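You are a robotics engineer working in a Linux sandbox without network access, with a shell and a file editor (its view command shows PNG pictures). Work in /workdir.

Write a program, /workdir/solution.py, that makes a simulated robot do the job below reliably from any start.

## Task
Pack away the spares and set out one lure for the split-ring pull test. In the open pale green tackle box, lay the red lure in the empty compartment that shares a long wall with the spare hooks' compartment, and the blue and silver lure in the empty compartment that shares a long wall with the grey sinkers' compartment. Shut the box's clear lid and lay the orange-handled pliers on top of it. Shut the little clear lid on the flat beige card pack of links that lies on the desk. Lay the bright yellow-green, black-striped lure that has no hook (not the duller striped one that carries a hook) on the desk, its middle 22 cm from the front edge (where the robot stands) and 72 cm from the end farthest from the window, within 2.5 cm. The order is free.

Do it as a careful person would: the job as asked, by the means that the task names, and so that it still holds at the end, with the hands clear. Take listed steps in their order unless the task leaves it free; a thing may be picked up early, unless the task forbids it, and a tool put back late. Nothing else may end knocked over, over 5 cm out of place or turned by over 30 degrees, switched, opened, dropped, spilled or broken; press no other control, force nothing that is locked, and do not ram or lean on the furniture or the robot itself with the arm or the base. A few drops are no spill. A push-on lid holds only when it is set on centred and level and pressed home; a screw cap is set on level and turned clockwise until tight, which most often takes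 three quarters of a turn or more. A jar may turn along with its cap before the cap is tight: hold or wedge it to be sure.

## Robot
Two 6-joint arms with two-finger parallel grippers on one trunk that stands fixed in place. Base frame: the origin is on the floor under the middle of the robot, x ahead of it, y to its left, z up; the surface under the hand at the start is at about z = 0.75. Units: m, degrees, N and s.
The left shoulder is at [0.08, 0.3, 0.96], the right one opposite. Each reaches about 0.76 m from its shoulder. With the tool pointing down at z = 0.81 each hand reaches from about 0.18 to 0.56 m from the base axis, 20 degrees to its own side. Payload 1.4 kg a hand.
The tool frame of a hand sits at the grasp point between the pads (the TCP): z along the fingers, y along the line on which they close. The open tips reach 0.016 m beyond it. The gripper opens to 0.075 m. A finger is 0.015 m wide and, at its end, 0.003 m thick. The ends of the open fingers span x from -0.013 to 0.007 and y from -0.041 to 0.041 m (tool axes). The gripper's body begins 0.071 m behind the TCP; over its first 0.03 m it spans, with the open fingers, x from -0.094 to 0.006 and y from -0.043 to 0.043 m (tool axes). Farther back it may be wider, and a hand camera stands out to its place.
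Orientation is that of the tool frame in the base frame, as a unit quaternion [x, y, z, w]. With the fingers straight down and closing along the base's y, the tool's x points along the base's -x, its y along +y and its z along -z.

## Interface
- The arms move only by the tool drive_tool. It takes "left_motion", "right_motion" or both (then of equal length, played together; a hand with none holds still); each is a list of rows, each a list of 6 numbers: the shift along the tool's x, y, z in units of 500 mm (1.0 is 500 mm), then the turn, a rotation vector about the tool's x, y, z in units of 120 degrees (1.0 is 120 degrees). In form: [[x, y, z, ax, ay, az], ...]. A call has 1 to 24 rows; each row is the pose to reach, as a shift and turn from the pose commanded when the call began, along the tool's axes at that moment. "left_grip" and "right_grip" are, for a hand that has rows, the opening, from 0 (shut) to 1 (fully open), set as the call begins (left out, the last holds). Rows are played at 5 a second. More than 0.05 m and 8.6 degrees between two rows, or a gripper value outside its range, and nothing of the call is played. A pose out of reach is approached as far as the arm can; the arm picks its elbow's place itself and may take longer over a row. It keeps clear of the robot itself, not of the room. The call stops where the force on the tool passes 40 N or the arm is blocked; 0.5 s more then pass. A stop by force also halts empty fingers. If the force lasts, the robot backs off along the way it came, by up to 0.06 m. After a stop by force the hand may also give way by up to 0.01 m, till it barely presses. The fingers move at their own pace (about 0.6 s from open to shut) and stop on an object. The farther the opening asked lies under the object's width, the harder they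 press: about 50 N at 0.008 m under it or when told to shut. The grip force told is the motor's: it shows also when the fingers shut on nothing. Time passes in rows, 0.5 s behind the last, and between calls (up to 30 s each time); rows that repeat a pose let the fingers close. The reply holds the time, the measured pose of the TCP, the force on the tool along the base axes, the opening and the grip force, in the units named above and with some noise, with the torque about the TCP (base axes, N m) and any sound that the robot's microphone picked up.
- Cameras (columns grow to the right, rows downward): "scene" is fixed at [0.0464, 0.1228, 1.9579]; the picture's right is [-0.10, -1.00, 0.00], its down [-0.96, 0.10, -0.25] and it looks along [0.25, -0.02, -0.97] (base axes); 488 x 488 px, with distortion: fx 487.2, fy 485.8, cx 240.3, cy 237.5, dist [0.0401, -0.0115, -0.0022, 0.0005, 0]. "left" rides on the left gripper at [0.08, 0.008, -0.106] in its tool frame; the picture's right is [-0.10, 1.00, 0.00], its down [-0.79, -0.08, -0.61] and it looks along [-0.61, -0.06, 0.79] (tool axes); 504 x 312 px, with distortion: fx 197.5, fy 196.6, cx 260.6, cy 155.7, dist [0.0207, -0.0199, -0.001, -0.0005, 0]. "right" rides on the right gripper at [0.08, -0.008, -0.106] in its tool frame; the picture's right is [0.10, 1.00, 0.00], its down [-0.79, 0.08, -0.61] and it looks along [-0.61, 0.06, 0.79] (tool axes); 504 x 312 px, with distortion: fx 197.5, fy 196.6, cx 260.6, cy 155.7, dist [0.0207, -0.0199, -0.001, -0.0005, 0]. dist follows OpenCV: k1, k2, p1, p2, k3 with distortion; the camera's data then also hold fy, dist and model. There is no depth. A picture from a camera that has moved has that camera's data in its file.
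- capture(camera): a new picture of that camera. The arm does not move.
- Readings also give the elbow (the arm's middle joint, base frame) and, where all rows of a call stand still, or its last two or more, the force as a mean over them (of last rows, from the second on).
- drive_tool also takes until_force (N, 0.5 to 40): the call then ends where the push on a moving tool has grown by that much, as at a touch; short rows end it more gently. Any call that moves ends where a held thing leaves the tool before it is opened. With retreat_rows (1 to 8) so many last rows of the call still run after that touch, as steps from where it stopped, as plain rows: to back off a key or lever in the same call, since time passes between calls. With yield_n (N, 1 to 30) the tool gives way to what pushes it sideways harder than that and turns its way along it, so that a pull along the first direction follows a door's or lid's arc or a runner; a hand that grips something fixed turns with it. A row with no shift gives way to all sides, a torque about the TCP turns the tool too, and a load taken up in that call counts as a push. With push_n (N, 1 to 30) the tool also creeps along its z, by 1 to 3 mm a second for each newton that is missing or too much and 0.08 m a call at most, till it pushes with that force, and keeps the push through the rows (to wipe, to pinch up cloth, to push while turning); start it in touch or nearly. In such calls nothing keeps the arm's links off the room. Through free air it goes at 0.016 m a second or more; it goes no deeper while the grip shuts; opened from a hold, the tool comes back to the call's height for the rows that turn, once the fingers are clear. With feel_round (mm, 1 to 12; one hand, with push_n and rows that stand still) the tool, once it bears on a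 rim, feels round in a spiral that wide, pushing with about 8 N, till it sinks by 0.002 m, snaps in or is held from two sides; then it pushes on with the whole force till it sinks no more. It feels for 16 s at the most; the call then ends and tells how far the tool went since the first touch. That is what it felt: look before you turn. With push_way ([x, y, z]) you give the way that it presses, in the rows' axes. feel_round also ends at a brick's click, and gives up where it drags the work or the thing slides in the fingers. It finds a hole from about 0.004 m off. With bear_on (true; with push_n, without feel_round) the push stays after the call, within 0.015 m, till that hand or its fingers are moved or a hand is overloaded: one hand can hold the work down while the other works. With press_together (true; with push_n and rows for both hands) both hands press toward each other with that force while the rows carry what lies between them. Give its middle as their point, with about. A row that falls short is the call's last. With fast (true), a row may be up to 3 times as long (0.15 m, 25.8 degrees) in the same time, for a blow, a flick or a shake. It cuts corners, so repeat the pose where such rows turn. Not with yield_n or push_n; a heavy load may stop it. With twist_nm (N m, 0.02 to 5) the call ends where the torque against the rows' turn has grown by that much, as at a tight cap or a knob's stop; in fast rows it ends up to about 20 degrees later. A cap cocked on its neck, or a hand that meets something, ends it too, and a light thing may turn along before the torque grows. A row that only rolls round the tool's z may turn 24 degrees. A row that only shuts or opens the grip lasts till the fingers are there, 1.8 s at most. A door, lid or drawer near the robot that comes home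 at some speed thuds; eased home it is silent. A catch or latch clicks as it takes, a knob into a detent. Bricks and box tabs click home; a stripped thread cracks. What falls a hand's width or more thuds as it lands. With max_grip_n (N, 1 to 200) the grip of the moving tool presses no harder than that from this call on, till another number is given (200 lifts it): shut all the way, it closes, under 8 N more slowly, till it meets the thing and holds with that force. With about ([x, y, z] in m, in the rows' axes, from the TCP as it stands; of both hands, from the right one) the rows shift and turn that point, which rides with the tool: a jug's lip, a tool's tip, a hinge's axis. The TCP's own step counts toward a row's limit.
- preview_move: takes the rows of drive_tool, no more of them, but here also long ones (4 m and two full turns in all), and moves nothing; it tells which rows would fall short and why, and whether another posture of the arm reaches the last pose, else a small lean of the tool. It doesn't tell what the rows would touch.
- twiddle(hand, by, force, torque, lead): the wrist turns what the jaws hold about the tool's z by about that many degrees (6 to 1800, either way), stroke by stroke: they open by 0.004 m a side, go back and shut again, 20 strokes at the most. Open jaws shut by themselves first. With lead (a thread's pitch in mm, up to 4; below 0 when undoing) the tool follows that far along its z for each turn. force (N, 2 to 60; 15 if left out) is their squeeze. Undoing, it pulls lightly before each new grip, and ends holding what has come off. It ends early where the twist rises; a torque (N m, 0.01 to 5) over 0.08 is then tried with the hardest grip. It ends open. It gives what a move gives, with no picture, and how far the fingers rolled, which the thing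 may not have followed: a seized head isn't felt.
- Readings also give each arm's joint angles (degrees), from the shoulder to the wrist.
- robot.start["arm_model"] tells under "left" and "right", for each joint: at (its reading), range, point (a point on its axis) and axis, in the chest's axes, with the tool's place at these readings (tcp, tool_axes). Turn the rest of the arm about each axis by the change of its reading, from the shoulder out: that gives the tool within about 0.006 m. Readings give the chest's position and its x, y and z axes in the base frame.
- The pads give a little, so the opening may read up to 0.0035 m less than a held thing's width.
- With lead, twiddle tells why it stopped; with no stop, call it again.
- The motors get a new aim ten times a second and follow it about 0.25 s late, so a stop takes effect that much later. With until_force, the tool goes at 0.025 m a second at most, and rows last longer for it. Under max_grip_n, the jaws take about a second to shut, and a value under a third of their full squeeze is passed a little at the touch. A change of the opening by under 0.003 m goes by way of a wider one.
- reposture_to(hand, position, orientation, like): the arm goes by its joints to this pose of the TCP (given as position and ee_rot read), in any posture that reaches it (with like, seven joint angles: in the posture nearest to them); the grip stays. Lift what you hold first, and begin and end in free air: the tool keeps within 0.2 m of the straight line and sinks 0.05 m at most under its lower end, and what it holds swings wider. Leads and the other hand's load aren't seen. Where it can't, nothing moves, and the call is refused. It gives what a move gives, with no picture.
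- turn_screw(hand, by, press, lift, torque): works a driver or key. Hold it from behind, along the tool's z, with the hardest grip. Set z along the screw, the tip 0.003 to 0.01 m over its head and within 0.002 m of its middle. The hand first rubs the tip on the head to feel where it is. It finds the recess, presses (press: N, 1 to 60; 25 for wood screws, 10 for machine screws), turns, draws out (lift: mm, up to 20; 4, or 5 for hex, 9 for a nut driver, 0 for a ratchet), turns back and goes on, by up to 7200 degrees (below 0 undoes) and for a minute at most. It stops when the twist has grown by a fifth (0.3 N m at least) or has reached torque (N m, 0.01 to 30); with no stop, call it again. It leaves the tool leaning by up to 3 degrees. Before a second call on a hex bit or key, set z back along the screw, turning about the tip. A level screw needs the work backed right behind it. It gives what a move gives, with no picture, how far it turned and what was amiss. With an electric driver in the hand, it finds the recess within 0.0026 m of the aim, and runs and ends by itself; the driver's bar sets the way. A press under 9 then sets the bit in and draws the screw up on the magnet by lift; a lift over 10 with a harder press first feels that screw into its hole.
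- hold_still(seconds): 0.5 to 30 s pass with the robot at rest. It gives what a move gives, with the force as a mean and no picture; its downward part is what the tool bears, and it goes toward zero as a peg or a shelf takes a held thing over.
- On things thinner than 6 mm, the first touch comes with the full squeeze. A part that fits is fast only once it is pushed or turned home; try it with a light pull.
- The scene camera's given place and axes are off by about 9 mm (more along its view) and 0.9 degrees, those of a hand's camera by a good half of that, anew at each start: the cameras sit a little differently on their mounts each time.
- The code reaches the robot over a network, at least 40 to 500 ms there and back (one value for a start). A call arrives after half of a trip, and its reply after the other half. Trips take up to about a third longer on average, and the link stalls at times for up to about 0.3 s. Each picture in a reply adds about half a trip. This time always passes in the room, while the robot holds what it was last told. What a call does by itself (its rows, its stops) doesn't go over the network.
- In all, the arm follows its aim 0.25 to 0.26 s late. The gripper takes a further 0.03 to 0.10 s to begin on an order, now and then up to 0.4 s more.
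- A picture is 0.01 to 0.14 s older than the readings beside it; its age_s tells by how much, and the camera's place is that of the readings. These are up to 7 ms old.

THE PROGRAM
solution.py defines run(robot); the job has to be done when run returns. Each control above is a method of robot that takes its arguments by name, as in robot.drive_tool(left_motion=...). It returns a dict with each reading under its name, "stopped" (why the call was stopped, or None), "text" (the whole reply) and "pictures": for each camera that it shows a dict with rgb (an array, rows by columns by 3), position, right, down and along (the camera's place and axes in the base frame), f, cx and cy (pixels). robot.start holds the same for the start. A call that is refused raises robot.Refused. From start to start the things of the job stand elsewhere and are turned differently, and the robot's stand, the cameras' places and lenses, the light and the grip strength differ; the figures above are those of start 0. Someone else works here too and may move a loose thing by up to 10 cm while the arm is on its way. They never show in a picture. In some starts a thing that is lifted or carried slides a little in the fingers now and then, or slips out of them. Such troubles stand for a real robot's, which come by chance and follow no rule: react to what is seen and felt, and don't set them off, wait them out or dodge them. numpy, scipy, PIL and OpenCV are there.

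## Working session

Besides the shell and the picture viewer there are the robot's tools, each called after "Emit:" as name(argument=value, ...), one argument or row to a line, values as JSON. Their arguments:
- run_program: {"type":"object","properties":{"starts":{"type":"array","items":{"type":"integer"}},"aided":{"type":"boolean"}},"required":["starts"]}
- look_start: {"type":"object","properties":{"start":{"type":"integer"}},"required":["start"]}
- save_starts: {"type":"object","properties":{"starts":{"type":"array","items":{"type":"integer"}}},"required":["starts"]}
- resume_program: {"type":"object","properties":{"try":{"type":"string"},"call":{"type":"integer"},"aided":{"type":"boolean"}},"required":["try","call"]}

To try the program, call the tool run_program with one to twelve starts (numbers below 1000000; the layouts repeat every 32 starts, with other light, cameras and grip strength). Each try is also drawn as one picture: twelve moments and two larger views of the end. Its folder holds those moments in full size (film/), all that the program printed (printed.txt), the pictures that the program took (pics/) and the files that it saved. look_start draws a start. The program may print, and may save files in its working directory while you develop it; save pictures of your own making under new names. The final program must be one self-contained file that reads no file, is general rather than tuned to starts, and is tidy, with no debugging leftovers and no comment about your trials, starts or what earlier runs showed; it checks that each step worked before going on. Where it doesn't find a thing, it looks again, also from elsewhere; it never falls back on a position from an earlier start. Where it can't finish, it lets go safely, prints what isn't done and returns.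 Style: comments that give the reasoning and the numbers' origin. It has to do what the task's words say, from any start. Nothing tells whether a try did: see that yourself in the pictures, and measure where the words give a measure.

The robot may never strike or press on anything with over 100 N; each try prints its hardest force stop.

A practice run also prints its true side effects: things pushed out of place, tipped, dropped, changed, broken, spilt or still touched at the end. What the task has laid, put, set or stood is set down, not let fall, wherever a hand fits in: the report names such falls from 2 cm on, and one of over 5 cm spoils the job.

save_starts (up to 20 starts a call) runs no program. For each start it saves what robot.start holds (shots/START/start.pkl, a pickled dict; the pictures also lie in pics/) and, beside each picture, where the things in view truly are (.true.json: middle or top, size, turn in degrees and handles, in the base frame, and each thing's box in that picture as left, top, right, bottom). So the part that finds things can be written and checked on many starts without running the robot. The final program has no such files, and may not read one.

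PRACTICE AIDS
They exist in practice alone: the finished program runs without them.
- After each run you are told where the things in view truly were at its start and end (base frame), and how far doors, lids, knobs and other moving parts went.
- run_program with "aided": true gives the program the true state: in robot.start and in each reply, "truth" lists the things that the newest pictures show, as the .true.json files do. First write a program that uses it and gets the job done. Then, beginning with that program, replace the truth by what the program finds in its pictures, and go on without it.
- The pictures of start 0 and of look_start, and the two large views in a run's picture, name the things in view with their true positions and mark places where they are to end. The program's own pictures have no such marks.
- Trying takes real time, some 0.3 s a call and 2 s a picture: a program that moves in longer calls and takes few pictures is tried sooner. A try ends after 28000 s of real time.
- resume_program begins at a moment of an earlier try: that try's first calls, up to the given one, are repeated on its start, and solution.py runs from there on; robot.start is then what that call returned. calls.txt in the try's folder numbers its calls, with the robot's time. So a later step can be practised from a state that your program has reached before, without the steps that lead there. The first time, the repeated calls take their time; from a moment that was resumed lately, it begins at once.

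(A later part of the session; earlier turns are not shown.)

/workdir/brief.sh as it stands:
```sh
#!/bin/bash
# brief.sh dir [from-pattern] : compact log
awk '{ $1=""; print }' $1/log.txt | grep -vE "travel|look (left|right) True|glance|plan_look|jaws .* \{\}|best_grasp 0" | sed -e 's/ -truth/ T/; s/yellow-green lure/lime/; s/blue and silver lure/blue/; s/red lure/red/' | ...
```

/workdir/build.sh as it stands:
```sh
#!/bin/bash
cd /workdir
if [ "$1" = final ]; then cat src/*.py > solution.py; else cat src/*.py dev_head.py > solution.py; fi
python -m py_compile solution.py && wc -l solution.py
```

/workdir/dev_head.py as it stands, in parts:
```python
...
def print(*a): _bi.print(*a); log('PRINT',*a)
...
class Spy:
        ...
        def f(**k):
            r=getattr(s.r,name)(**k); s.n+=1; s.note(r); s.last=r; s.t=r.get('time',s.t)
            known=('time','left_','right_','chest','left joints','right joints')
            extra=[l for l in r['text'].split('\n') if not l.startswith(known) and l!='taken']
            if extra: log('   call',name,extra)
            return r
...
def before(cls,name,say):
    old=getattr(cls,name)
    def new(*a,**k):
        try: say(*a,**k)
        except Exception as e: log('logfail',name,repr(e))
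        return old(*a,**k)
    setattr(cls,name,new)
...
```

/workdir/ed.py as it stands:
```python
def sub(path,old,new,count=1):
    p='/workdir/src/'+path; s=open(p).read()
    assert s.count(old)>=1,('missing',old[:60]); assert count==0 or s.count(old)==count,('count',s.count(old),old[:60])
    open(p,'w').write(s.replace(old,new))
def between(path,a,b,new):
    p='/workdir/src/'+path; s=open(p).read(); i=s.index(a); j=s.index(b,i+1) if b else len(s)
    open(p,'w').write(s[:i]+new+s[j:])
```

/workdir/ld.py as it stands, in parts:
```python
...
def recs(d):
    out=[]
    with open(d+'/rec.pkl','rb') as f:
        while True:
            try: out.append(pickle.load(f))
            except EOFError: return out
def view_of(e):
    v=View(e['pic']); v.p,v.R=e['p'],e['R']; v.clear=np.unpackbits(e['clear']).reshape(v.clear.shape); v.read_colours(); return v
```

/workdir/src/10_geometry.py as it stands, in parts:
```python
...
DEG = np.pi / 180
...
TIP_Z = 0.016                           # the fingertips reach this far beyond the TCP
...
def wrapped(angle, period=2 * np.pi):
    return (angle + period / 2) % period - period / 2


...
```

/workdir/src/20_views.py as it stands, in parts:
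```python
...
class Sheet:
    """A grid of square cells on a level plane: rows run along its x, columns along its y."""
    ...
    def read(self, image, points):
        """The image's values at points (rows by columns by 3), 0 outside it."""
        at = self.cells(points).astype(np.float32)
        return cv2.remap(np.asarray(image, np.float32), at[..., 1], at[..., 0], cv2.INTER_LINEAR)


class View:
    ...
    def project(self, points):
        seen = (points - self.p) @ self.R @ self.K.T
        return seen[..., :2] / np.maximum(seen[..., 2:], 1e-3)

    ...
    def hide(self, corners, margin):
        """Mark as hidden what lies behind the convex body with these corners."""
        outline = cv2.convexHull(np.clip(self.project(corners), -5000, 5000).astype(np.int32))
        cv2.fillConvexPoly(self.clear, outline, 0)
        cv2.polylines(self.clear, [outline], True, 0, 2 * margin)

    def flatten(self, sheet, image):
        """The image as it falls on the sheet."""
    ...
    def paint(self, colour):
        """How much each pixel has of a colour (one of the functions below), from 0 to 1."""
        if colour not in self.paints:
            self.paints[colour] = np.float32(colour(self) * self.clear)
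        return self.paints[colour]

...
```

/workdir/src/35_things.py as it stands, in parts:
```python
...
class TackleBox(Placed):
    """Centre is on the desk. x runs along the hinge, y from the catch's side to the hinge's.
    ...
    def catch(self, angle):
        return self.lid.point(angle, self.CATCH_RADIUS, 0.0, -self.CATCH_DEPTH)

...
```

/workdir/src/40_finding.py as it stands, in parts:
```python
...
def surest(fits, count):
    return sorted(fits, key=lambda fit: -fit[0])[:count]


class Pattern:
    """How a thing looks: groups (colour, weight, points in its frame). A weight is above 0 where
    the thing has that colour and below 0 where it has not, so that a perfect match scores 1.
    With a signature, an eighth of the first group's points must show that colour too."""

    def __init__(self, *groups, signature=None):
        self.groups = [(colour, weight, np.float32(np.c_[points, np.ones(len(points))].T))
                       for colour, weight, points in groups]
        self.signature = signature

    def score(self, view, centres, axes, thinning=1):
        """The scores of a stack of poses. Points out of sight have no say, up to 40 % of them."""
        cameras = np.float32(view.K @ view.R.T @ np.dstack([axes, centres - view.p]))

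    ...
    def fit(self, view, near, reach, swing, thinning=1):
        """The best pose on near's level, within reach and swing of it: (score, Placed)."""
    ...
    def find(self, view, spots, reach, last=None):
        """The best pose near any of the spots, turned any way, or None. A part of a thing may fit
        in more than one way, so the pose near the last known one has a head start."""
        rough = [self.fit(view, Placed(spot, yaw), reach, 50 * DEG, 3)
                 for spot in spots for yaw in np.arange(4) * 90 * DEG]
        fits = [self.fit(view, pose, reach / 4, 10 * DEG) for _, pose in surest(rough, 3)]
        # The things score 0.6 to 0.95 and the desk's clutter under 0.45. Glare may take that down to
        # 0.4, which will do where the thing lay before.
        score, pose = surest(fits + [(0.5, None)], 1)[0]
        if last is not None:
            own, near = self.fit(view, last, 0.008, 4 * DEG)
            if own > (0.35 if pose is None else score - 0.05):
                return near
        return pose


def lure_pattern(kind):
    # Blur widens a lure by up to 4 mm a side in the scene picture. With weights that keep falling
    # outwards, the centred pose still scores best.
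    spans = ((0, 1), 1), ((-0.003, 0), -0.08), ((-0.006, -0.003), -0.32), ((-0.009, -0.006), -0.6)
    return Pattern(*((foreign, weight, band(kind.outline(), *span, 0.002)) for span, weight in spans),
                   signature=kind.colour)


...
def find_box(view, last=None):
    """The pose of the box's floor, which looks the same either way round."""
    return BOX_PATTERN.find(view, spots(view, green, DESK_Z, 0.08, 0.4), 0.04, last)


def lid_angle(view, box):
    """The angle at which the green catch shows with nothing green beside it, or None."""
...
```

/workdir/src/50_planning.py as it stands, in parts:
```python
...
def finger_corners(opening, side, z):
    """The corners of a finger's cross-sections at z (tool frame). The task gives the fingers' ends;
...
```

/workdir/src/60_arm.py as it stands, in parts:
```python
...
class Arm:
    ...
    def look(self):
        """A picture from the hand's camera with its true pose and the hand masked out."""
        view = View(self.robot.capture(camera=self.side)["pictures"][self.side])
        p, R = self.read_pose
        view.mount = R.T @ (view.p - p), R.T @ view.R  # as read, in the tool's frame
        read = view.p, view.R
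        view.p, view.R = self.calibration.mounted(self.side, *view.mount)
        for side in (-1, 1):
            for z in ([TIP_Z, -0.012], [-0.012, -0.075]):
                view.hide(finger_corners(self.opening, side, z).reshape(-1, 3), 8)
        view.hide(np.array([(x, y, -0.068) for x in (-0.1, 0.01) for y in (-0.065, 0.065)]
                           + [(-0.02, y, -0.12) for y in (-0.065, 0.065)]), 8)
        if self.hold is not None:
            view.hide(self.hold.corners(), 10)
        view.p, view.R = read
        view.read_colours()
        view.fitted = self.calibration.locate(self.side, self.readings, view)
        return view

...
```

View /workdir/v/a.png

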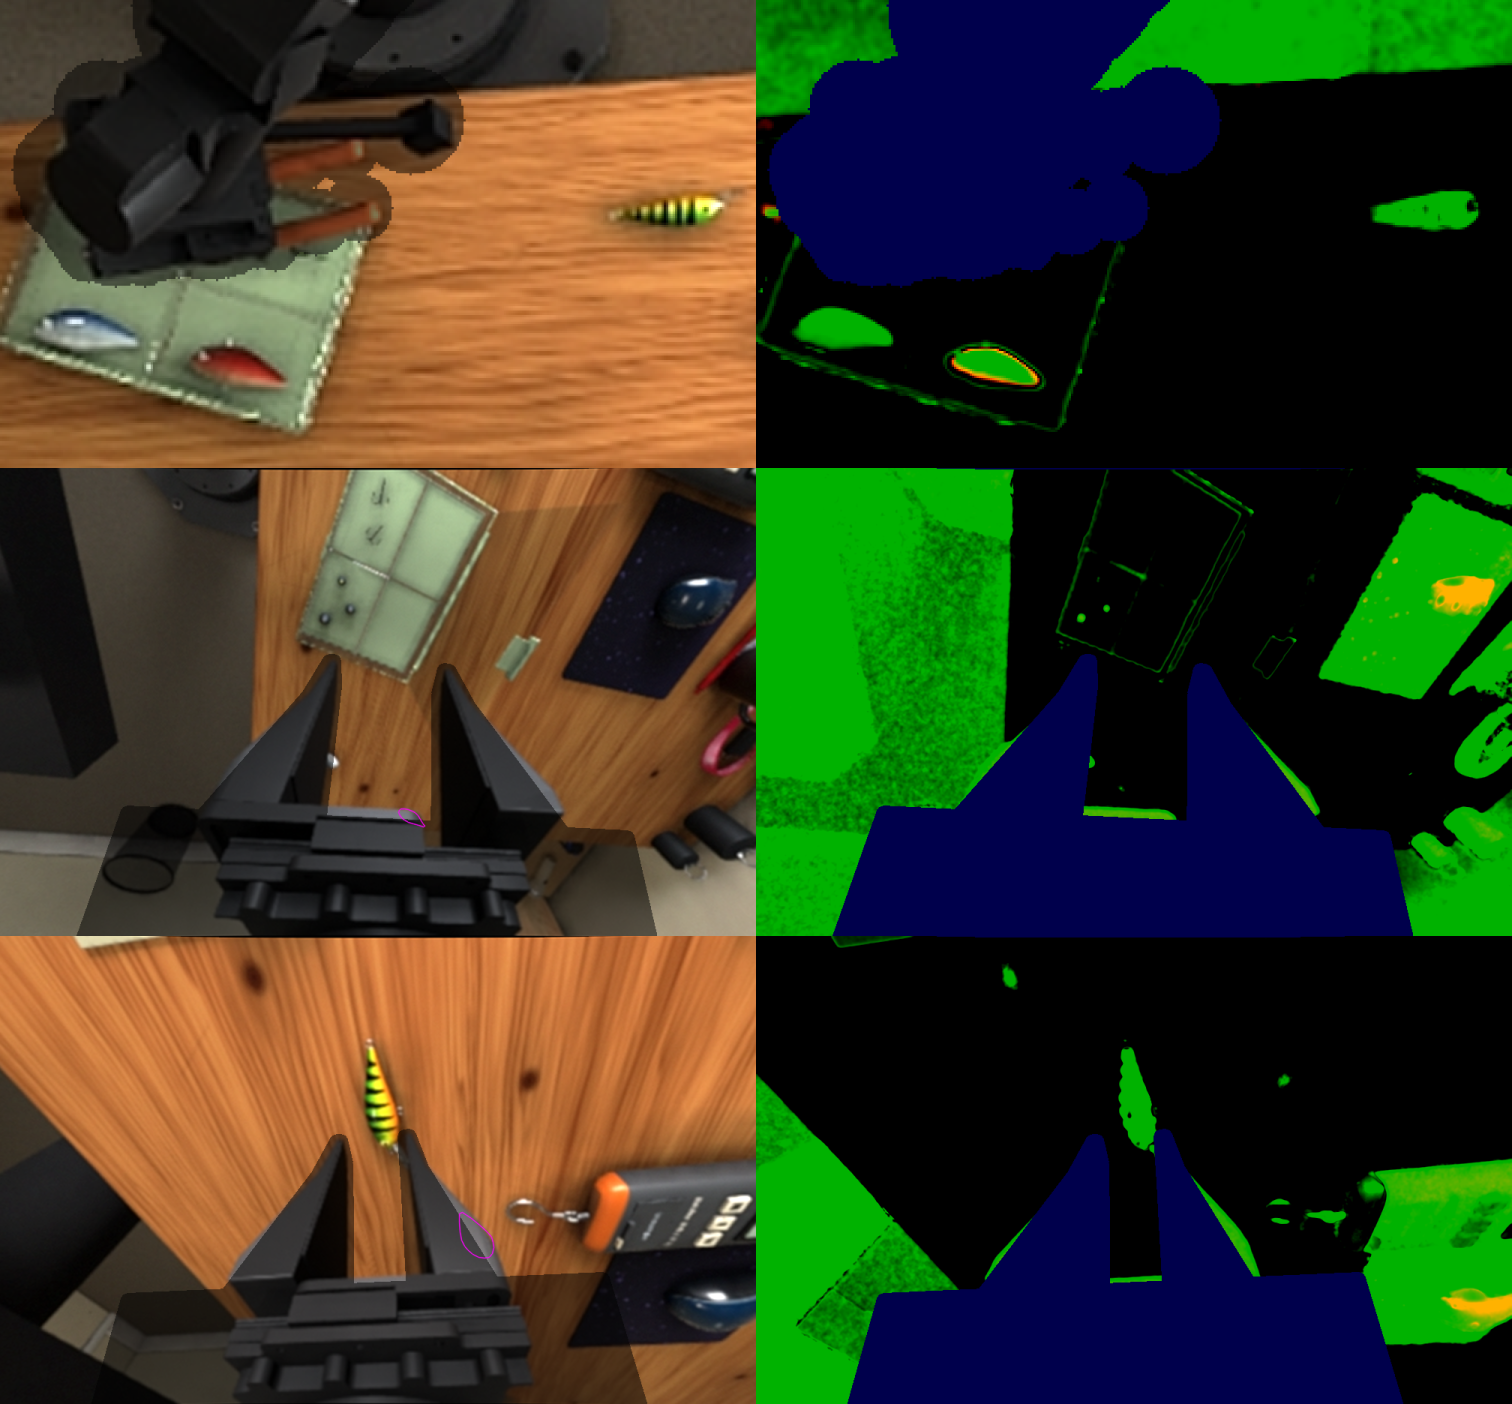

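```bash
cd /workdir && python - <<'EOF'
from ed import *
sub('60_arm.py','''            for z in ([TIP_Z, -0.012], [-0.012, -0.075]):
                view.hide(finger_corners(self.opening, side, z).reshape(-1, 3), 8)
        view.hide(np.array([(x, y, -0.068) for x in (-0.1, 0.01) for y in (-0.065, 0.065)]''','''            for z in ([TIP_Z, -0.012], [-0.012, -0.056, -0.075]):
                view.hide(finger_corners(self.opening, side, z).reshape(-1, 3), 10)
        view.hide(np.array([(x, y, -0.061) for x in (-0.1, 0.01) for y in (-0.065, 0.065)]''')
sub('40_finding.py','''    With a signature, an eighth of the first group's points must show that colour too."""

    def __init__(self, *groups, signature=None):''','''    With a signature, an eighth of the first group's points must show that colour too. The things
    score 0.6 to 0.95; least is what the desk's clutter does not reach."""

    def __init__(self, *groups, signature=None, least=0.5):''')
sub('40_finding.py','''        self.signature = signature
''','''        self.signature, self.least = signature, least
''')
sub('40_finding.py','''        # The things score 0.6 to 0.95 and the desk's clutter under 0.45. Glare may take that down to
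        # 0.4, which will do where the thing lay before.
        score, pose = surest(fits + [(0.5, None)], 1)[0]
        if last is not None:
            own, near = self.fit(view, last, 0.008, 4 * DEG)
''','''        score, pose = surest(fits + [(self.least, None)], 1)[0]
        if last is not None:
            # Glare may take a score down to 0.4, which will do where the thing lay before.
            own, near = self.fit(view, last, 0.008, 4 * DEG)
''')
sub('40_finding.py','''                   signature=kind.colour)''','''                   signature=kind.colour, least=0.6)''')
EOF
./build.sh
```

```text
2081 solution.py
```

Emit:
run_program(
  starts=[34,3,4,5,6,8],
  aided=true,
)

```text
start 34: the program ran to its end; ended at 574 s after 158 calls; force stops 0; side effects: none; picture: runs/011_start34/film.png
truly, at the start (base frame, m): red lure middle [0.354, -0.008, 0.756], turned -7.0 degrees; back left tackle box compartment top [0.484, -0.142, 0.753], turned -101.0 degrees; blue lure middle [0.396, -0.447, 0.756], turned 150.0 degrees; back right tackle box compartment top [0.465, -0.238, 0.753], turned -101.0 degrees; tackle box lid middle [0.518, -0.199, 0.858], turned to 95.0 degrees (shut 0.0, open 115.0); link pack lid middle [0.46, 0.247, 0.782], turned to 100.0 degrees (shut 0.0, open 170.0); pliers middle [0.523, 0.043, 0.758], turned -93.0 degrees; tackle box middle [0.44, -0.183, 0.768], turned -101.0 degrees; lime lure middle [0.376, 0.149, 0.756], turned -90.0 degrees; desk front top [0.435, 0.02, 0.75], turned -90.0 degrees; large sinker middle [0.38, -0.244, 0.765], turned -101.0 degrees; middle sinker middle [0.407, -0.227, 0.764], turned -101.0 degrees; small link pack middle [0.45, 0.25, 0.754], turned -90.0 degrees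; tackle box catch middle [0.515, -0.198, 0.931], turned to -0.0 degrees (shut 0.0, open 30.0); small sinker middle [0.392, -0.199, 0.762], turned -101.0 degrees; treble hook middle [0.42, -0.143, 0.76], turned -121.0 degrees
truly, at the end (base frame, m): red lure middle [0.496, -0.152, 0.759], turned 64.0 degrees; back left tackle box compartment top [0.489, -0.142, 0.753], turned -103.0 degrees; blue lure middle [0.474, -0.243, 0.759], turned -96.0 degrees; back right tackle box compartment top [0.467, -0.238, 0.753], turned -103.0 degrees; tackle box lid middle [0.444, -0.182, 0.788], turned to -0.0 degrees (shut 0.0, open 115.0); link pack lid middle [0.492, 0.245, 0.76], turned to -0.0 degrees (shut 0.0, open 170.0); pliers middle [0.523, 0.043, 0.758], turned -93.0 degrees; tackle box middle [0.444, -0.182, 0.768], turned -103.0 degrees; lime lure middle [0.376, 0.149, 0.756], turned -90.0 degrees; desk front top [0.435, 0.02, 0.75], turned -90.0 degrees; laptop charger middle [0.375, 0.84, 0.8], turned -90.0 degrees; large sinker middle [0.382, -0.242, 0.765], turned -103.0 degrees
truly, parts that move: tackle box lid turns from 0 (shut) to 115 (open) degrees: 95 at the start, -0 to 115 on the way, -0 at the end; link pack lid turns from 0 (shut) to 170 (open) degrees: 100 at the start, -0 to 100 on the way, -0 at the end; tackle box catch turns from 0 (shut) to 30 (open) degrees: -0 at the start, -0 to 5.3 on the way, -0 at the end; scale hook turns from -100 (shut) to 100 (open) degrees: -0.1 at the start, -0.1 to -0.1 on the way, -0.1 at the end; battery lid turns from 0 (shut) to 120 (open) degrees: -0 at the start, -0 to -0 on the way, -0 at the end; scale power button slides from 0 (shut) to 2 (open) mm: -0 at the start, -0 to -0 on the way, -0 at the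 end; scale unit button slides from 0 (shut) to 2 (open) mm: -0 at the start, -0 to -0 on the way, -0 at the end; link pack catch turns from 0 (shut) to 30 (open) degrees: -0 at the start, -0 to 3.2 on the way, -0 at the end
Trouble: the box's lid is still open.
Trouble: the box's lid is still open.
Trouble: the box's lid is still open.
Trouble: the box's lid is still open.
Trouble: the box's lid is still open.
Trouble: no hand can bring the yellow-green lure to its place.
Trouble: no hand can bring the yellow-green lure to its place.
Trouble: no hand can bring the yellow-green lure to its place.
Trouble: no hand can bring the yellow-green lure to its place.
Trouble: no hand can bring the yellow-green lure to its place.
Not done: shut the box.
Not done: lay the pliers on its lid.
Not done: set out the yellow-green lure.

start 3: the program ran to its end; ended at 285 s after 123 calls; force stops 0; side effects: none; picture: runs/011_start3/film.png
truly, at the start (base frame, m): red lure middle [0.358, 0.08, 0.756], turned 128.0 degrees; back left tackle box compartment top [0.483, -0.102, 0.753], turned -111.0 degrees; blue lure middle [0.413, -0.365, 0.756], turned -143.0 degrees; back right tackle box compartment top [0.447, -0.193, 0.753], turned -111.0 degrees; tackle box lid middle [0.508, -0.164, 0.858], turned to 96.6 degrees (shut 0.0, open 115.0); link pack lid middle [0.46, 0.297, 0.782], turned to 100.0 degrees (shut 0.0, open 170.0); pliers middle [0.525, 0.095, 0.758], turned 64.0 degrees; tackle box middle [0.432, -0.135, 0.768], turned -111.0 degrees; lime lure middle [0.399, 0.188, 0.756], turned -90.0 degrees; desk front top [0.435, 0.07, 0.75], turned -90.0 degrees; small link pack middle [0.45, 0.3, 0.754], turned -90.0 degrees; large sinker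 middle [0.362, -0.184, 0.765], turned -111.0 degrees; tackle box catch middle [0.507, -0.164, 0.931], turned to -0.0 degrees (shut 0.0, open 30.0); middle sinker middle [0.391, -0.172, 0.764], turned -111.0 degrees; small sinker middle [0.382, -0.142, 0.762], turned -111.0 degrees; treble hook middle [0.419, -0.092, 0.76], turned -131.0 degrees
truly, at the end (base frame, m): red lure middle [0.488, -0.102, 0.759], turned 66.0 degrees; blue lure middle [0.454, -0.197, 0.759], turned -103.0 degrees; back right tackle box compartment top [0.449, -0.193, 0.753], turned -111.0 degrees; tackle box lid middle [0.434, -0.135, 0.788], turned to -0.0 degrees (shut 0.0, open 115.0); link pack lid middle [0.491, 0.297, 0.76], turned to -0.0 degrees (shut 0.0, open 170.0); pliers middle [0.428, -0.128, 0.797], turned -116.0 degrees; tackle box middle [0.434, -0.134, 0.768], turned -111.0 degrees; lime lure middle [0.522, 0.17, 0.756], turned 88.0 degrees; desk front top [0.435, 0.07, 0.75], turned -90.0 degrees; laptop charger middle [0.375, 0.89, 0.8], turned -90.0 degrees
truly, parts that move: tackle box lid turns from 0 (shut) to 115 (open) degrees: 96.6 at the start, -0 to 96.7 on the way, -0 at the end; link pack lid turns from 0 (shut) to 170 (open) degrees: 100 at the start, -0 to 100 on the way, -0 at the end; tackle box catch turns from 0 (shut) to 30 (open) degrees: -0 at the start, -0 to 6.6 on the way, -0 at the end; scale hook turns from -100 (shut) to 100 (open) degrees: -0.1 at the start, -0.1 to -0.1 on the way, -0.1 at the end; battery lid turns from 0 (shut) to 120 (open) degrees: -0 at the start, -0 to -0 on the way, -0 at the end; scale power button slides from 0 (shut) to 2 (open) mm: -0 at the start, -0 to -0 on the way, -0 at the end; link pack catch turns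 from 0 (shut) to 30 (open) degrees: -0 at the start, -0 to -0 on the way, -0 at the end; scale unit button slides from 0 (shut) to 2 (open) mm: -0 at the start, -0 to -0 on the way, -0 at the end

start 4: the program ran to its end; ended at 516 s after 149 calls; force stops 0; side effects: none; picture: runs/011_start4/film.png
truly, at the start (base frame, m): red lure middle [0.37, 0.042, 0.756], turned 124.0 degrees; back left tackle box compartment top [0.461, -0.134, 0.753], turned -105.0 degrees; blue lure middle [0.415, -0.353, 0.756], turned 3.0 degrees; back right tackle box compartment top [0.436, -0.229, 0.753], turned -105.0 degrees; tackle box lid middle [0.492, -0.193, 0.858], turned to 95.0 degrees (shut 0.0, open 115.0); link pack lid middle [0.46, 0.247, 0.782], turned to 100.0 degrees (shut 0.0, open 170.0); pliers middle [0.541, 0.073, 0.758], turned -105.0 degrees; tackle box middle [0.415, -0.173, 0.768], turned -105.0 degrees; lime lure middle [0.407, 0.148, 0.756], turned -90.0 degrees; desk front top [0.435, 0.02, 0.75], turned -90.0 degrees; tackle box catch middle [0.489, -0.192, 0.931], turned to -0.0 degrees (shut 0.0, open 30.0); large sinker middle [0.351, -0.23, 0.765], turned -105.0 degrees; small link pack middle [0.45, 0.25, 0.754], turned -90.0 degrees; middle sinker middle [0.379, -0.215, 0.764], turned -105.0 degrees; small sinker middle [0.366, -0.186, 0.762], turned -105.0 degrees; treble hook middle [0.397, -0.132, 0.76], turned -125.0 degrees
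truly, at the end (base frame, m): red lure middle [0.466, -0.131, 0.759], turned 75.0 degrees; back left tackle box compartment top [0.462, -0.133, 0.753], turned -104.0 degrees; blue lure middle [0.44, -0.236, 0.759], turned 86.0 degrees; back right tackle box compartment top [0.438, -0.228, 0.753], turned -104.0 degrees; tackle box lid middle [0.416, -0.172, 0.788], turned to -0.0 degrees (shut 0.0, open 115.0); link pack lid middle [0.491, 0.246, 0.76], turned to -0.0 degrees (shut 0.0, open 170.0); pliers middle [0.572, 0.164, 0.758], turned -152.0 degrees; tackle box middle [0.416, -0.172, 0.768], turned -104.0 degrees; lime lure middle [0.407, 0.148, 0.756], turned -90.0 degrees; desk front top [0.435, 0.02, 0.75], turned -90.0 degrees; laptop charger middle [0.375, 0.84, 0.8], turned -90.0 degrees; large sinker middle [0.352, -0.23, 0.765], turned -104.0 degrees
truly, parts that move: tackle box lid turns from 0 (shut) to 115 (open) degrees: 95 at the start, -0 to 115 on the way, -0 at the end; link pack lid turns from 0 (shut) to 170 (open) degrees: 100 at the start, -0 to 100 on the way, -0 at the end; tackle box catch turns from 0 (shut) to 30 (open) degrees: -0 at the start, -0 to 5 on the way, -0 at the end; scale hook turns from -100 (shut) to 100 (open) degrees: -0.1 at the start, -0.1 to -0.1 on the way, -0.1 at the end; battery lid turns from 0 (shut) to 120 (open) degrees: -0 at the start, -0 to -0 on the way, -0 at the end; scale unit button slides from 0 (shut) to 2 (open) mm: -0 at the start, -0 to -0 on the way, -0 at the end; scale power button slides from 0 (shut) to 2 (open) mm: -0 at the start, -0 to -0 on the way, -0 at the end; scale zero button slides from 0 (shut) to 2 (open) mm: -0 at the start, -0 to -0 on the way, -0 at the end
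Trouble: cannot see the pliers in the place expected.
Trouble: the left hand met something on its way down.
Trouble: the left hand met something on its way down.
Trouble: the left hand met something on its way down.
Trouble: the left hand met something on its way down.
Trouble: no hand can bring the yellow-green lure to its place.
Trouble: no hand can bring the yellow-green lure to its place.
Trouble: no hand can bring the yellow-green lure to its place.
Trouble: no hand can bring the yellow-green lure to its place.
Trouble: no hand can bring the yellow-green lure to its place.
Not done: lay the pliers on its lid.
Not done: set out the yellow-green lure.

start 5: the program ran to its end; ended at 313 s after 129 calls; force stops 0; side effects: none; picture: runs/011_start5/film.png
truly, at the start (base frame, m): red lure middle [0.331, 0.09, 0.756], turned -120.0 degrees; back left tackle box compartment top [0.434, -0.081, 0.753], turned -90.0 degrees; blue lure middle [0.364, -0.293, 0.756], turned -98.0 degrees; back right tackle box compartment top [0.434, -0.179, 0.753], turned -90.0 degrees; tackle box lid middle [0.478, -0.13, 0.858], turned to 95.0 degrees (shut 0.0, open 115.0); link pack lid middle [0.41, 0.297, 0.782], turned to 100.0 degrees (shut 0.0, open 170.0); pliers middle [0.432, 0.079, 0.758], turned -66.0 degrees; tackle box middle [0.399, -0.13, 0.768], turned -90.0 degrees; lime lure middle [0.353, 0.198, 0.756], turned -90.0 degrees; desk front top [0.385, 0.07, 0.75], turned -90.0 degrees; link pack catch middle [0.41, 0.297, 0.801], turned to -0.0 degrees (shut 0.0, open 30.0); small link pack middle [0.4, 0.3, 0.754], turned -90.0 degrees; large sinker middle [0.352, -0.202, 0.765], turned -90.0 degrees; middle sinker middle [0.375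, -0.18, 0.764], turned -90.0 degrees; tackle box catch middle [0.476, -0.13, 0.931], turned to -0.0 degrees (shut 0.0, open 30.0); small sinker middle [0.355, -0.155, 0.762], turned -90.0 degrees
truly, at the end (base frame, m): red lure middle [0.439, -0.079, 0.759], turned -92.0 degrees; back left tackle box compartment top [0.435, -0.081, 0.753], turned -90.0 degrees; blue lure middle [0.438, -0.187, 0.759], turned 97.0 degrees; tackle box lid middle [0.4, -0.13, 0.788], turned to -0.0 degrees (shut 0.0, open 115.0); link pack lid middle [0.443, 0.297, 0.76], turned to -0.0 degrees (shut 0.0, open 170.0); pliers middle [0.41, -0.134, 0.797], turned 89.0 degrees; tackle box middle [0.4, -0.13, 0.768], turned -90.0 degrees; lime lure middle [0.468, 0.168, 0.756], turned 90.0 degrees; desk front top [0.385, 0.07, 0.75], turned -90.0 degrees; small link pack middle [0.407, 0.301, 0.754], turned -92.0 degrees
truly, parts that move: tackle box lid turns from 0 (shut) to 115 (open) degrees: 95 at the start, -0 to 115 on the way, -0 at the end; link pack lid turns from 0 (shut) to 170 (open) degrees: 100 at the start, -0 to 100 on the way, -0 at the end; link pack catch turns from 0 (shut) to 30 (open) degrees: -0 at the start, -0 to 4.9 on the way, -0 at the end; tackle box catch turns from 0 (shut) to 30 (open) degrees: -0 at the start, -0 to 3.7 on the way, -0 at the end; scale hook turns from -100 (shut) to 100 (open) degrees: -0.1 at the start, -0.1 to -0.1 on the way, -0.1 at the end; battery lid turns from 0 (shut) to 120 (open) degrees: -0 at the start, -0 to -0 on the way, -0 at the end; scale power button slides from 0 (shut) to 2 (open) mm: -0 at the start, -0 to -0 on the way, -0 at the end; scale zero button slides from 0 (shut) to 2 (open) mm: -0 at the start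, -0 to -0 on the way, -0 at the end

start 6: the program ran to its end; ended at 298 s after 123 calls; force stops 0; side effects: none; picture: runs/011_start6/film.png
truly, at the start (base frame, m): red lure middle [0.364, 0.038, 0.756], turned 122.0 degrees; back left tackle box compartment top [0.484, -0.081, 0.753], turned -90.0 degrees; blue lure middle [0.379, -0.3, 0.756], turned -132.0 degrees; back right tackle box compartment top [0.484, -0.179, 0.753], turned -90.0 degrees; tackle box lid middle [0.528, -0.13, 0.858], turned to 95.0 degrees (shut 0.0, open 115.0); link pack lid middle [0.46, 0.297, 0.782], turned to 100.0 degrees (shut 0.0, open 170.0); pliers middle [0.538, 0.084, 0.758], turned -18.0 degrees; tackle box middle [0.449, -0.13, 0.768], turned -90.0 degrees; lime lure middle [0.394, 0.177, 0.756], turned -90.0 degrees; desk front top [0.435, 0.07, 0.75], turned -90.0 degrees; small link pack middle [0.45, 0.3, 0.754], turned -90.0 degrees; large sinker middle [0.402, -0.202, 0.765], turned -90.0 degrees; middle sinker middle [0.425, -0.18, 0.764], turned -90.0 degrees; small sinker middle [0.405, -0.155, 0.762], turned -90.0 degrees; tackle box catch middle [0.526, -0.13, 0.931], turned to -0.0 degrees (shut 0.0, open 30.0); treble hook middle [0.421, -0.095, 0.76], turned -110.0 degrees
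truly, at the end (base frame, m): red lure middle [0.493, -0.077, 0.759], turned -89.0 degrees; back left tackle box compartment top [0.484, -0.081, 0.753], turned -90.0 degrees; blue lure middle [0.491, -0.182, 0.759], turned -85.0 degrees; back right tackle box compartment top [0.484, -0.179, 0.753], turned -90.0 degrees; tackle box lid middle [0.45, -0.13, 0.788], turned to -0.0 degrees (shut 0.0, open 115.0); link pack lid middle [0.492, 0.297, 0.76], turned to -0.0 degrees (shut 0.0, open 170.0); pliers middle [0.436, -0.122, 0.797], turned -75.0 degrees; tackle box middle [0.449, -0.13, 0.768], turned -90.0 degrees; lime lure middle [0.518, 0.172, 0.756], turned 93.0 degrees; desk front top [0.435, 0.07, 0.75], turned -90.0 degrees; laptop charger middle [0.375, 0.89, 0.8], turned -90.0 degrees
truly, parts that move: tackle box lid turns from 0 (shut) to 115 (open) degrees: 95 at the start, -0 to 110.1 on the way, -0 at the end; link pack lid turns from 0 (shut) to 170 (open) degrees: 100 at the start, -0 to 100 on the way, -0 at the end; tackle box catch turns from 0 (shut) to 30 (open) degrees: -0 at the start, -0 to 4.9 on the way, -0 at the end; scale hook turns from -100 (shut) to 100 (open) degrees: -3.1 at the start, -3.1 to -0.4 on the way, -0.5 at the end; battery lid turns from 0 (shut) to 120 (open) degrees: -0 at the start, -0 to -0 on the way, -0 at the end; scale power button slides from 0 (shut) to 2 (open) mm: -0 at the start, -0 to -0 on the way, -0 at the end; link pack catch turns from 0 (shut) to 30 (open) degrees: -0 at the start, -0 to -0 on the way, -0 at the end; scale unit button slides from 0 (shut) to 2 (open) mm: -0 at the start, -0 to -0 on the way, -0 at the end

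start 8: the program ran to its end; ended at 388 s after 168 calls; force stops 0; side effects: none; picture: runs/011_start8/film.png
truly, at the start (base frame, m): red lure middle [0.417, 0.066, 0.756], turned -93.0 degrees; back left tackle box compartment top [0.546, -0.122, 0.753], turned -80.0 degrees; blue lure middle [0.473, -0.386, 0.756], turned -38.0 degrees; back right tackle box compartment top [0.563, -0.218, 0.753], turned -80.0 degrees; tackle box lid middle [0.598, -0.162, 0.858], turned to 95.0 degrees (shut 0.0, open 115.0); link pack lid middle [0.51, 0.297, 0.782], turned to 100.0 degrees (shut 0.0, open 170.0); pliers middle [0.541, 0.106, 0.758], turned 60.0 degrees; tackle box middle [0.52, -0.176, 0.768], turned -80.0 degrees; lime lure middle [0.44, 0.2, 0.756], turned -90.0 degrees; desk front top [0.485, 0.07, 0.75], turned -90.0 degrees; large sinker middle [0.487, -0.255, 0.765], turned -80.0 degrees; small link pack middle [0.5, 0.3, 0.754], turned -90.0 degrees; small sinker middle [0.481, -0.209, 0.762], turned -80.0 degrees; middle sinker middle [0.505, -0.23, 0.764], turned -80.0 degrees; tackle box catch middle [0.596, -0.162, 0.931], turned to -0.0 degrees (shut 0.0, open 30.0); scale hook middle [0.681, 0.067, 0.757], turned to -0.1 degrees (shut -100.0, open 100.0)
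truly, at the end (base frame, m): red lure middle [0.562, -0.119, 0.759], turned -80.0 degrees; back left tackle box compartment top [0.55, -0.121, 0.753], turned -80.0 degrees; blue lure middle [0.581, -0.215, 0.759], turned -81.0 degrees; back right tackle box compartment top [0.567, -0.217, 0.753], turned -80.0 degrees; tackle box lid middle [0.524, -0.175, 0.788], turned to -0.0 degrees (shut 0.0, open 115.0); link pack lid middle [0.54, 0.296, 0.76], turned to -0.0 degrees (shut 0.0, open 170.0); pliers middle [0.536, -0.177, 0.797], turned 98.0 degrees; tackle box middle [0.524, -0.175, 0.768], turned -80.0 degrees; lime lure middle [0.573, 0.169, 0.756], turned 91.0 degrees; desk front top [0.485, 0.07, 0.75], turned -90.0 degrees; laptop charger middle [0.425, 0.89, 0.8], turned -90.0 degrees
truly, parts that move: tackle box lid turns from 0 (shut) to 115 (open) degrees: 95 at the start, -0 to 115 on the way, -0 at the end; link pack lid turns from 0 (shut) to 170 (open) degrees: 100 at the start, -0 to 100 on the way, -0 at the end; tackle box catch turns from 0 (shut) to 30 (open) degrees: -0 at the start, -0 to 4.8 on the way, -0 at the end; scale hook turns from -100 (shut) to 100 (open) degrees: -0.1 at the start, -0.1 to -0.1 on the way, -0.1 at the end; battery lid turns from 0 (shut) to 120 (open) degrees: -0 at the start, -0 to -0 on the way, -0 at the end; scale power button slides from 0 (shut) to 2 (open) mm: -0 at the start, -0 to -0 on the way, -0 at the end; scale zero button slides from 0 (shut) to 2 (open) mm: -0 at the start, -0 to -0 on the way, -0 at the end; scale ring turns from -100 (shut) to 100 (open) degrees: 15.1 at the start, 15.1 to 15.1 on the way, 15.1 at the end
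Trouble: the box's lid is still open.
Trouble: the box's lid is still open.
```

```bash
cd /workdir; grep -E "  box|swung|PRINT|heard" runs/011_start34/log.txt | cut -c6-140 | sed -n 4,16p; echo; grep -E "  box|swung|PRINT|heard" runs/011_start8/log.txt | cut -c6-140 | sed -n 4,22p; echo; ./brief.sh runs/011_start4 | sed -n '/lay_pliers/,$p' | head -32
cat > lidv.py <<'EOF'
exec(open('ld.py').read())
ims=[]
for a in sys.argv[1:]:
    d,c=a.split(':'); e=next(e for e in recs('runs/'+d) if e['call']==int(c)); v=view_of(e); f=find_box(v)
    T={t['name']:t for t in e['truth']}; b=TackleBox(f.centre,T['tackle box']['yaw']*DEG+wrapped(f.yaw-T['tackle box']['yaw']*DEG,np.pi),0)
    print(a,lid_angle(v,b) and lid_angle(v,b)/DEG)
    im=cv2.resize(v.rgb,None,fx=2,fy=2,interpolation=cv2.INTER_CUBIC); g=cv2.resize(np.uint8(255*v.paint(green)),None,fx=2,fy=2); g=np.dstack([g]*3)//2
    for an in range(0,116,5):
        p=2*v.project(b.catch(an*DEG)); cv2.circle(g,(int(p[0]),int(p[1])),2,(255,0,0) if an%20 else (255,255,0),-1)
    u,w=np.int32(2*v.project(b.centre)); sl=np.s_[max(w-220,0):max(w-220,0)+440,max(u-220,0):max(u-220,0)+440]
    ims.append(np.vstack([cv2.resize(x[sl],(440,440)) for x in (im,g)]))
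cv2.imwrite('v/a.png',np.hstack(ims)[...,::-1])
EOF
```

```text
c51  t134    box ('(435.5 -185.7 750.0)', '(257.7)', '(93.5)', '0.74') -truth (-3.5 -3.7) (-1.3) 95.2
c52  t137  swung right (535.7 -215.7 922.8) miss (-1.0 -1.8 -6.8)
c64  t168    box ('(429.5 -190.5 750.0)', '(259.6)', '(109.0)', '0.70') -truth (-9.5 -8.5) (0.6) 115.0
c72  t186    box ('(431.8 -185.3 750.0)', '(258.4)', '(92.5)', '0.85') -truth (-6.2 -3.3) (-0.6) 115.0
c75  t198    box ('(432.3 -186.2 750.0)', '(258.2)', '(115.0)', '0.85') -truth (-5.7 -4.2) (-0.8) 115.0
c78  t205    box ('(437.9 -184.7 750.0)', '(257.1)', '(115.0)', '0.77') -truth (-5.1 -2.7) (0.1) 115.0
c80  t214  swung right (378.4 -180.6 805.4) miss (-2.7 0.2 -6.7)
c81  t216     call drive_tool ['heard: thud']
c84  t224    box ('(437.3 -185.8 750.0)', '(256.3)', '(20.6)', '0.83') -truth (-5.7 -3.8) (-0.7) -0.0
c84  t224  PRINT Trouble: the box's lid is still open.
c85  t224    box ('(437.3 -185.8 750.0)', '(256.3)', '(20.6)', '0.83') -truth (-5.7 -3.8) (-0.7) -0.0
c86  t224    box ('(437.3 -185.8 750.0)', '(256.3)', '(0.5)', '0.83') -truth (-5.7 -3.8) (-0.7) -0.0
c89  t238    box ('(437.9 -185.1 750.0)', '(255.6)', '(0.5)', '0.81') -truth (-5.1 -3.1) (-1.4) -0.0

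c42  t102    box ('(521.5 -181.1 750.0)', '(277.9)', '(109.0)', '0.72') -truth (1.5 -5.1) (-2.1) 109.6
c59  t138    box ('(524.7 -181.1 750.0)', '(277.4)', '(109.0)', '0.71') -truth (2.7 -6.1) (-1.6) 115.0
c67  t153    box ('(526.7 -178.1 750.0)', '(279.2)', '(95.0)', '0.76') -truth (3.7 -3.1) (-0.8) 115.0
c70  t163    box None
c71  t163    box ('(527.7 -176.1 750.0)', '(279.3)', '(95.0)', '0.39') -truth (2.7 -1.1) (-0.7) 115.0
c73  t171  swung right (472.8 -186.5 805.4) miss (0.1 -0.6 -1.9)
c78  t181    box ('(528.1 -178.0 750.0)', '(279.3)', '(114.5)', '0.76') -truth (4.1 -3.0) (-0.7) 115.0
c78  t181  PRINT Trouble: the box's lid is still open.
c79  t181    box ('(528.3 -178.0 750.0)', '(279.5)', '(114.5)', '0.76') -truth (4.3 -3.0) (-0.5) 115.0
c80  t181    box ('(527.9 -178.1 750.0)', '(279.3)', '(114.5)', '0.76') -truth (3.9 -3.1) (-0.7) 115.0
c83  t194    box None
c84  t194    box ('(528.1 -176.4 750.0)', '(279.7)', '(114.5)', '0.50') -truth (4.1 -1.4) (-0.3) 115.0
c86  t204  swung right (479.4 -208.0 805.7) miss (-1.3 0.1 -5.6)
c87  t206     call drive_tool ['heard: thud']
c90  t213    box ('(529.6 -178.3 750.0)', '(279.8)', '(27.3)', '0.69') -truth (5.6 -3.3) (-0.2) -0.0
c90  t213  PRINT Trouble: the box's lid is still open.
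c91  t213    box ('(529.4 -178.2 750.0)', '(279.7)', '(3.5)', '0.69') -truth (5.4 -3.2) (-0.3) -0.0
c94  t222    box ('(527.6 -181.0 750.0)', '(278.9)', '(1.0)', '0.75') -truth (3.6 -6.0) (-1.1) -0.0
c95  t225  swung right (476.1 -186.9 805.0) miss (-1.4 -1.1 -2.5)

 c77 t187 ===== lay_pliers
 c77 t187 best_grasp 1.01 ('left', '(75.0)', '-0.3', '(-1.8 -4.0)', '(0.0)')
 c77 t187 plan_move pliers left None
 c79 t195 spot pliers (543.9 70.4 758.0) (255.7) T (2.9 -2.6 0.0) (0.7) 0.79
 c80 t199 glide left (541.0 69.2 794.0) miss (-2.7 0.8 -8.5) (-0.0 0.8 0.5) F [1.0, 0.0, 2.4] o 75.2
 c81 t199 spot pliers None None
 c81 t199 PRINT Trouble: cannot see the pliers in the place expected.
 c81 t199 == recover
 c82 t202 glide left (539.2 70.6 824.0) miss (2.6 -1.3 10.2) (-0.5 -0.8 0.1) F [0.5, -0.4, -2.0] o 75.2
 c84 t207 pack ('(445.0 249.9 750.0)', '(89.8)', '0.87') T (-5.0 -0.1) (-0.2)
 c84 t207 box ('(411.8 -171.1 750.0)', '(255.9)', '(2.5)', '0.74') T (-4.2 0.9) (-0.1) -0.0
 c84 t207 spot lime (403.8 145.5 756.5) (267.1) T (-3.2 -2.5 0.5) (-2.9) 0.90
 c84 t207 spot pliers None None
 c84 t207 spot pliers None None
 c86 t211 spot pliers None None
 c88 t215 spot pliers None None
 c90 t218 spot pliers None None
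 c93 t227 spot pliers (571.8 136.0 758.0) (182.8) T (-0.2 -28.0 0.0) (-25.2) 0.64
 c93 t227 plan_move pliers left None
 c95 t232 spot pliers (568.7 138.0 758.0) (179.9) T (-3.3 -26.0 0.0) (-28.1) 0.45
 c96 t235 glide left (550.5 138.5 792.9) miss (2.9 0.4 -0.6) (-0.7 -0.3 -0.3) F [-3.7, 0.2, 1.1] o 75.2
 c97 t235 spot pliers (571.1 135.8 758.0) (182.1) T (-0.9 -28.2 0.0) (-25.9) 0.43
 c98 t238 glide left (559.5 135.6 777.9) miss (3.8 -0.8 -4.4) (-0.2 -0.6 0.6) F [-7.8, 1.2, 2.7] o 75.2
 c99 t239 glide left (563.8 135.7 767.9) miss (6.9 -0.9 -12.8) (-0.4 -1.6 0.3) F [-10.6, 1.6, 9.6] o 75.2
 c99 t239 PRINT Trouble: the left hand met something on its way down.
 c99 t239 == recover
 c100 t242 glide left (539.9 135.4 822.9) miss (-0.1 -0.4 10.7) (-0.2 -0.9 0.3) F [5.1, -2.0, -1.7] o 75.2
 c102 t247 pack ('(445.0 250.1 750.0)', '(89.9)', '0.87') T (-5.0 0.1) (-0.1)
 c102 t247 box ('(411.8 -171.1 750.0)', '(255.9)', '(2.5)', '0.73') T (-4.2 0.9) (-0.1) -0.0
 c102 t247 spot lime (403.8 145.7 756.5) (267.2) T (-3.2 -2.3 0.5) (-2.8) 0.90
 c102 t247 spot pliers (569.6 138.8 758.0) (180.9) T (-2.4 -25.2 0.0) (-27.1) 0.42
 c102 t247 plan_move pliers left None
```

View /workdir/runs/011_start4/film.png

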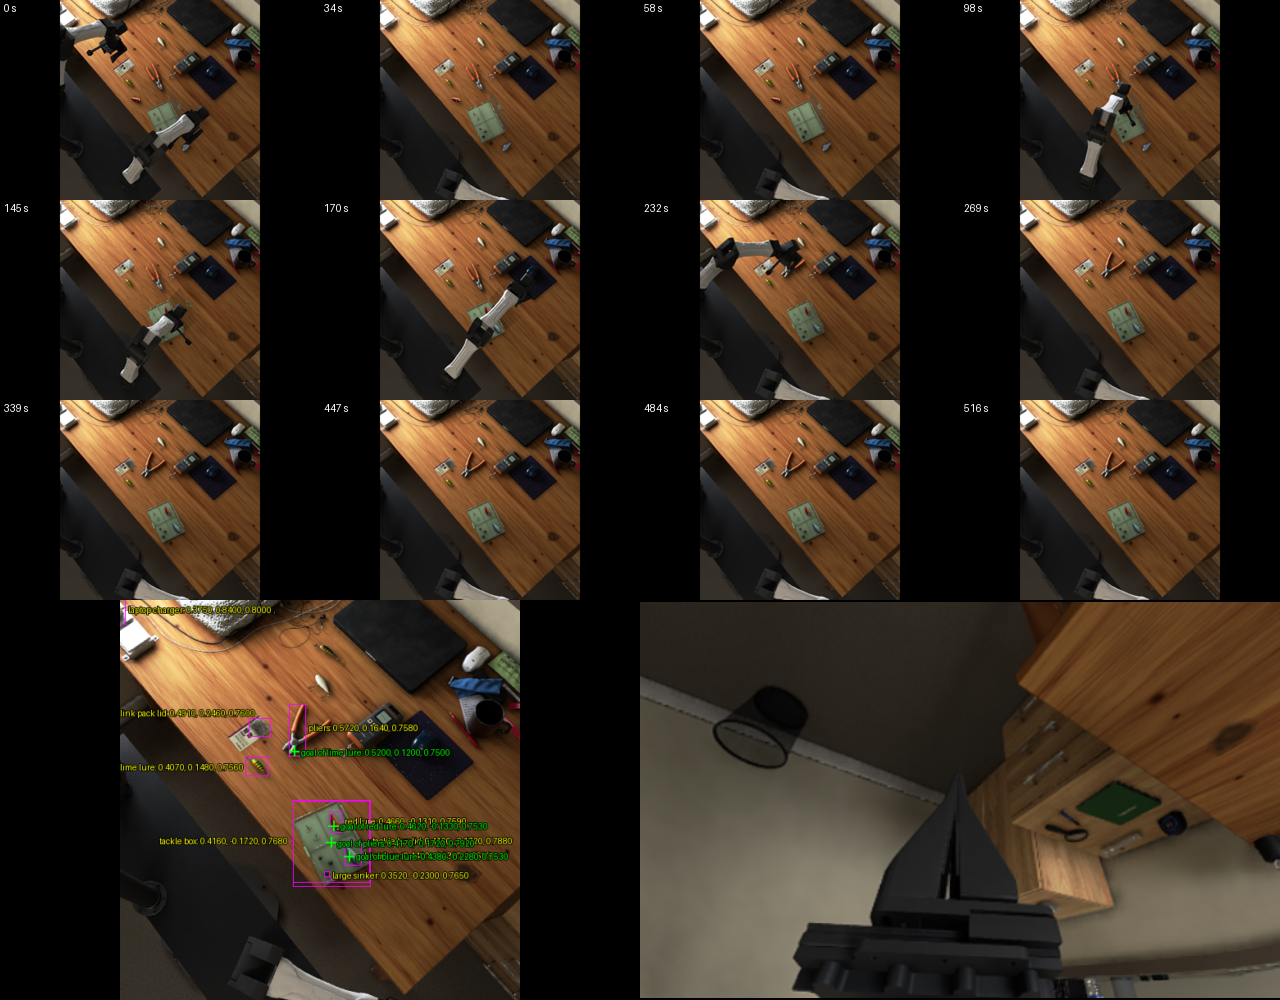

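```bash
cd /workdir && cat > show.py <<'EOF'
# show.py run:call[:x,y,size] ...  top-down or raw pictures
exec(open('ld.py').read())
ims=[]; cache={}
for a in sys.argv[1:]:
    d,c,*rest=a.split(':'); R=cache.setdefault(d,None) or recs('runs/'+d); cache[d]=R
    e=next(e for e in R if e['call']==int(c)); v=view_of(e)
    if rest:
        x,y,s,*z=map(float,rest[0].split(',')); im=v.flatten(Sheet((x,y,z[0] if z else 0.758),(s,s),s/440,np.pi),v.rgb)
    else: im=cv2.resize(v.rgb,(int(440*v.rgb.shape[1]/v.rgb.shape[0]),440),interpolation=cv2.INTER_AREA)
    im=np.uint8(np.clip(im*1.2,0,255)); cv2.putText(im,a.split('_')[1][:22],(4,14),0,0.45,(255,255,255)); ims.append(im)
rows=[[]]
for im in ims:
    if sum(i.shape[1] for i in rows[-1])+im.shape[1]>1430: rows.append([])
    rows[-1].append(im)
W=max(sum(i.shape[1] for i in r) for r in rows)
cv2.imwrite('v/a.png',np.vstack([np.pad(np.hstack(r),((0,0),(0,W-sum(i.shape[1] for i in r)),(0,0))) for r in rows])[...,::-1])
EOF
python show.py 011_start4:79 011_start4:81 011_start4:77:0.56,0.12,0.33 011_start4:84:0.56,0.12,0.33 011_start4:93:0.56,0.12,0.33; python - <<'EOF'
exec(open('/workdir/ld.py').read())
for e in recs('/workdir/runs/011_start4'):
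    if e['call'] in (77,79,81,84,102): print(e['call'],[t for t in e['truth'] if 'plier' in t['name']])
EOF
```

```text
77 [{'name': 'pliers', 'centre': [0.541, 0.073, 0.758], 'size': [0.173, 0.04, 0.016], 'yaw': -105.0, 'tilt': 1, 'foot_top_z': [0.748, 0.767], 'handles': [[0.559, 0.11, 0.757]]}]
79 [{'name': 'pliers', 'centre': [0.541, 0.073, 0.758], 'size': [0.173, 0.04, 0.016], 'yaw': -105.0, 'tilt': 1, 'foot_top_z': [0.748, 0.767], 'handles': [[0.559, 0.11, 0.757]]}]
81 [{'name': 'pliers', 'centre': [0.572, 0.164, 0.758], 'size': [0.173, 0.04, 0.016], 'yaw': -152.0, 'tilt': 1, 'foot_top_z': [0.748, 0.767], 'handles': [[0.611, 0.176, 0.757]]}]
84 [{'name': 'pliers', 'centre': [0.572, 0.164, 0.758], 'size': [0.173, 0.04, 0.016], 'yaw': -152.0, 'tilt': 1, 'foot_top_z': [0.748, 0.767], 'handles': [[0.611, 0.176, 0.757]]}]
102 [{'name': 'pliers', 'centre': [0.572, 0.164, 0.758], 'size': [0.173, 0.04, 0.016], 'yaw': -152.0, 'tilt': 1, 'foot_top_z': [0.748, 0.767], 'handles': [[0.611, 0.176, 0.757]]}]
```

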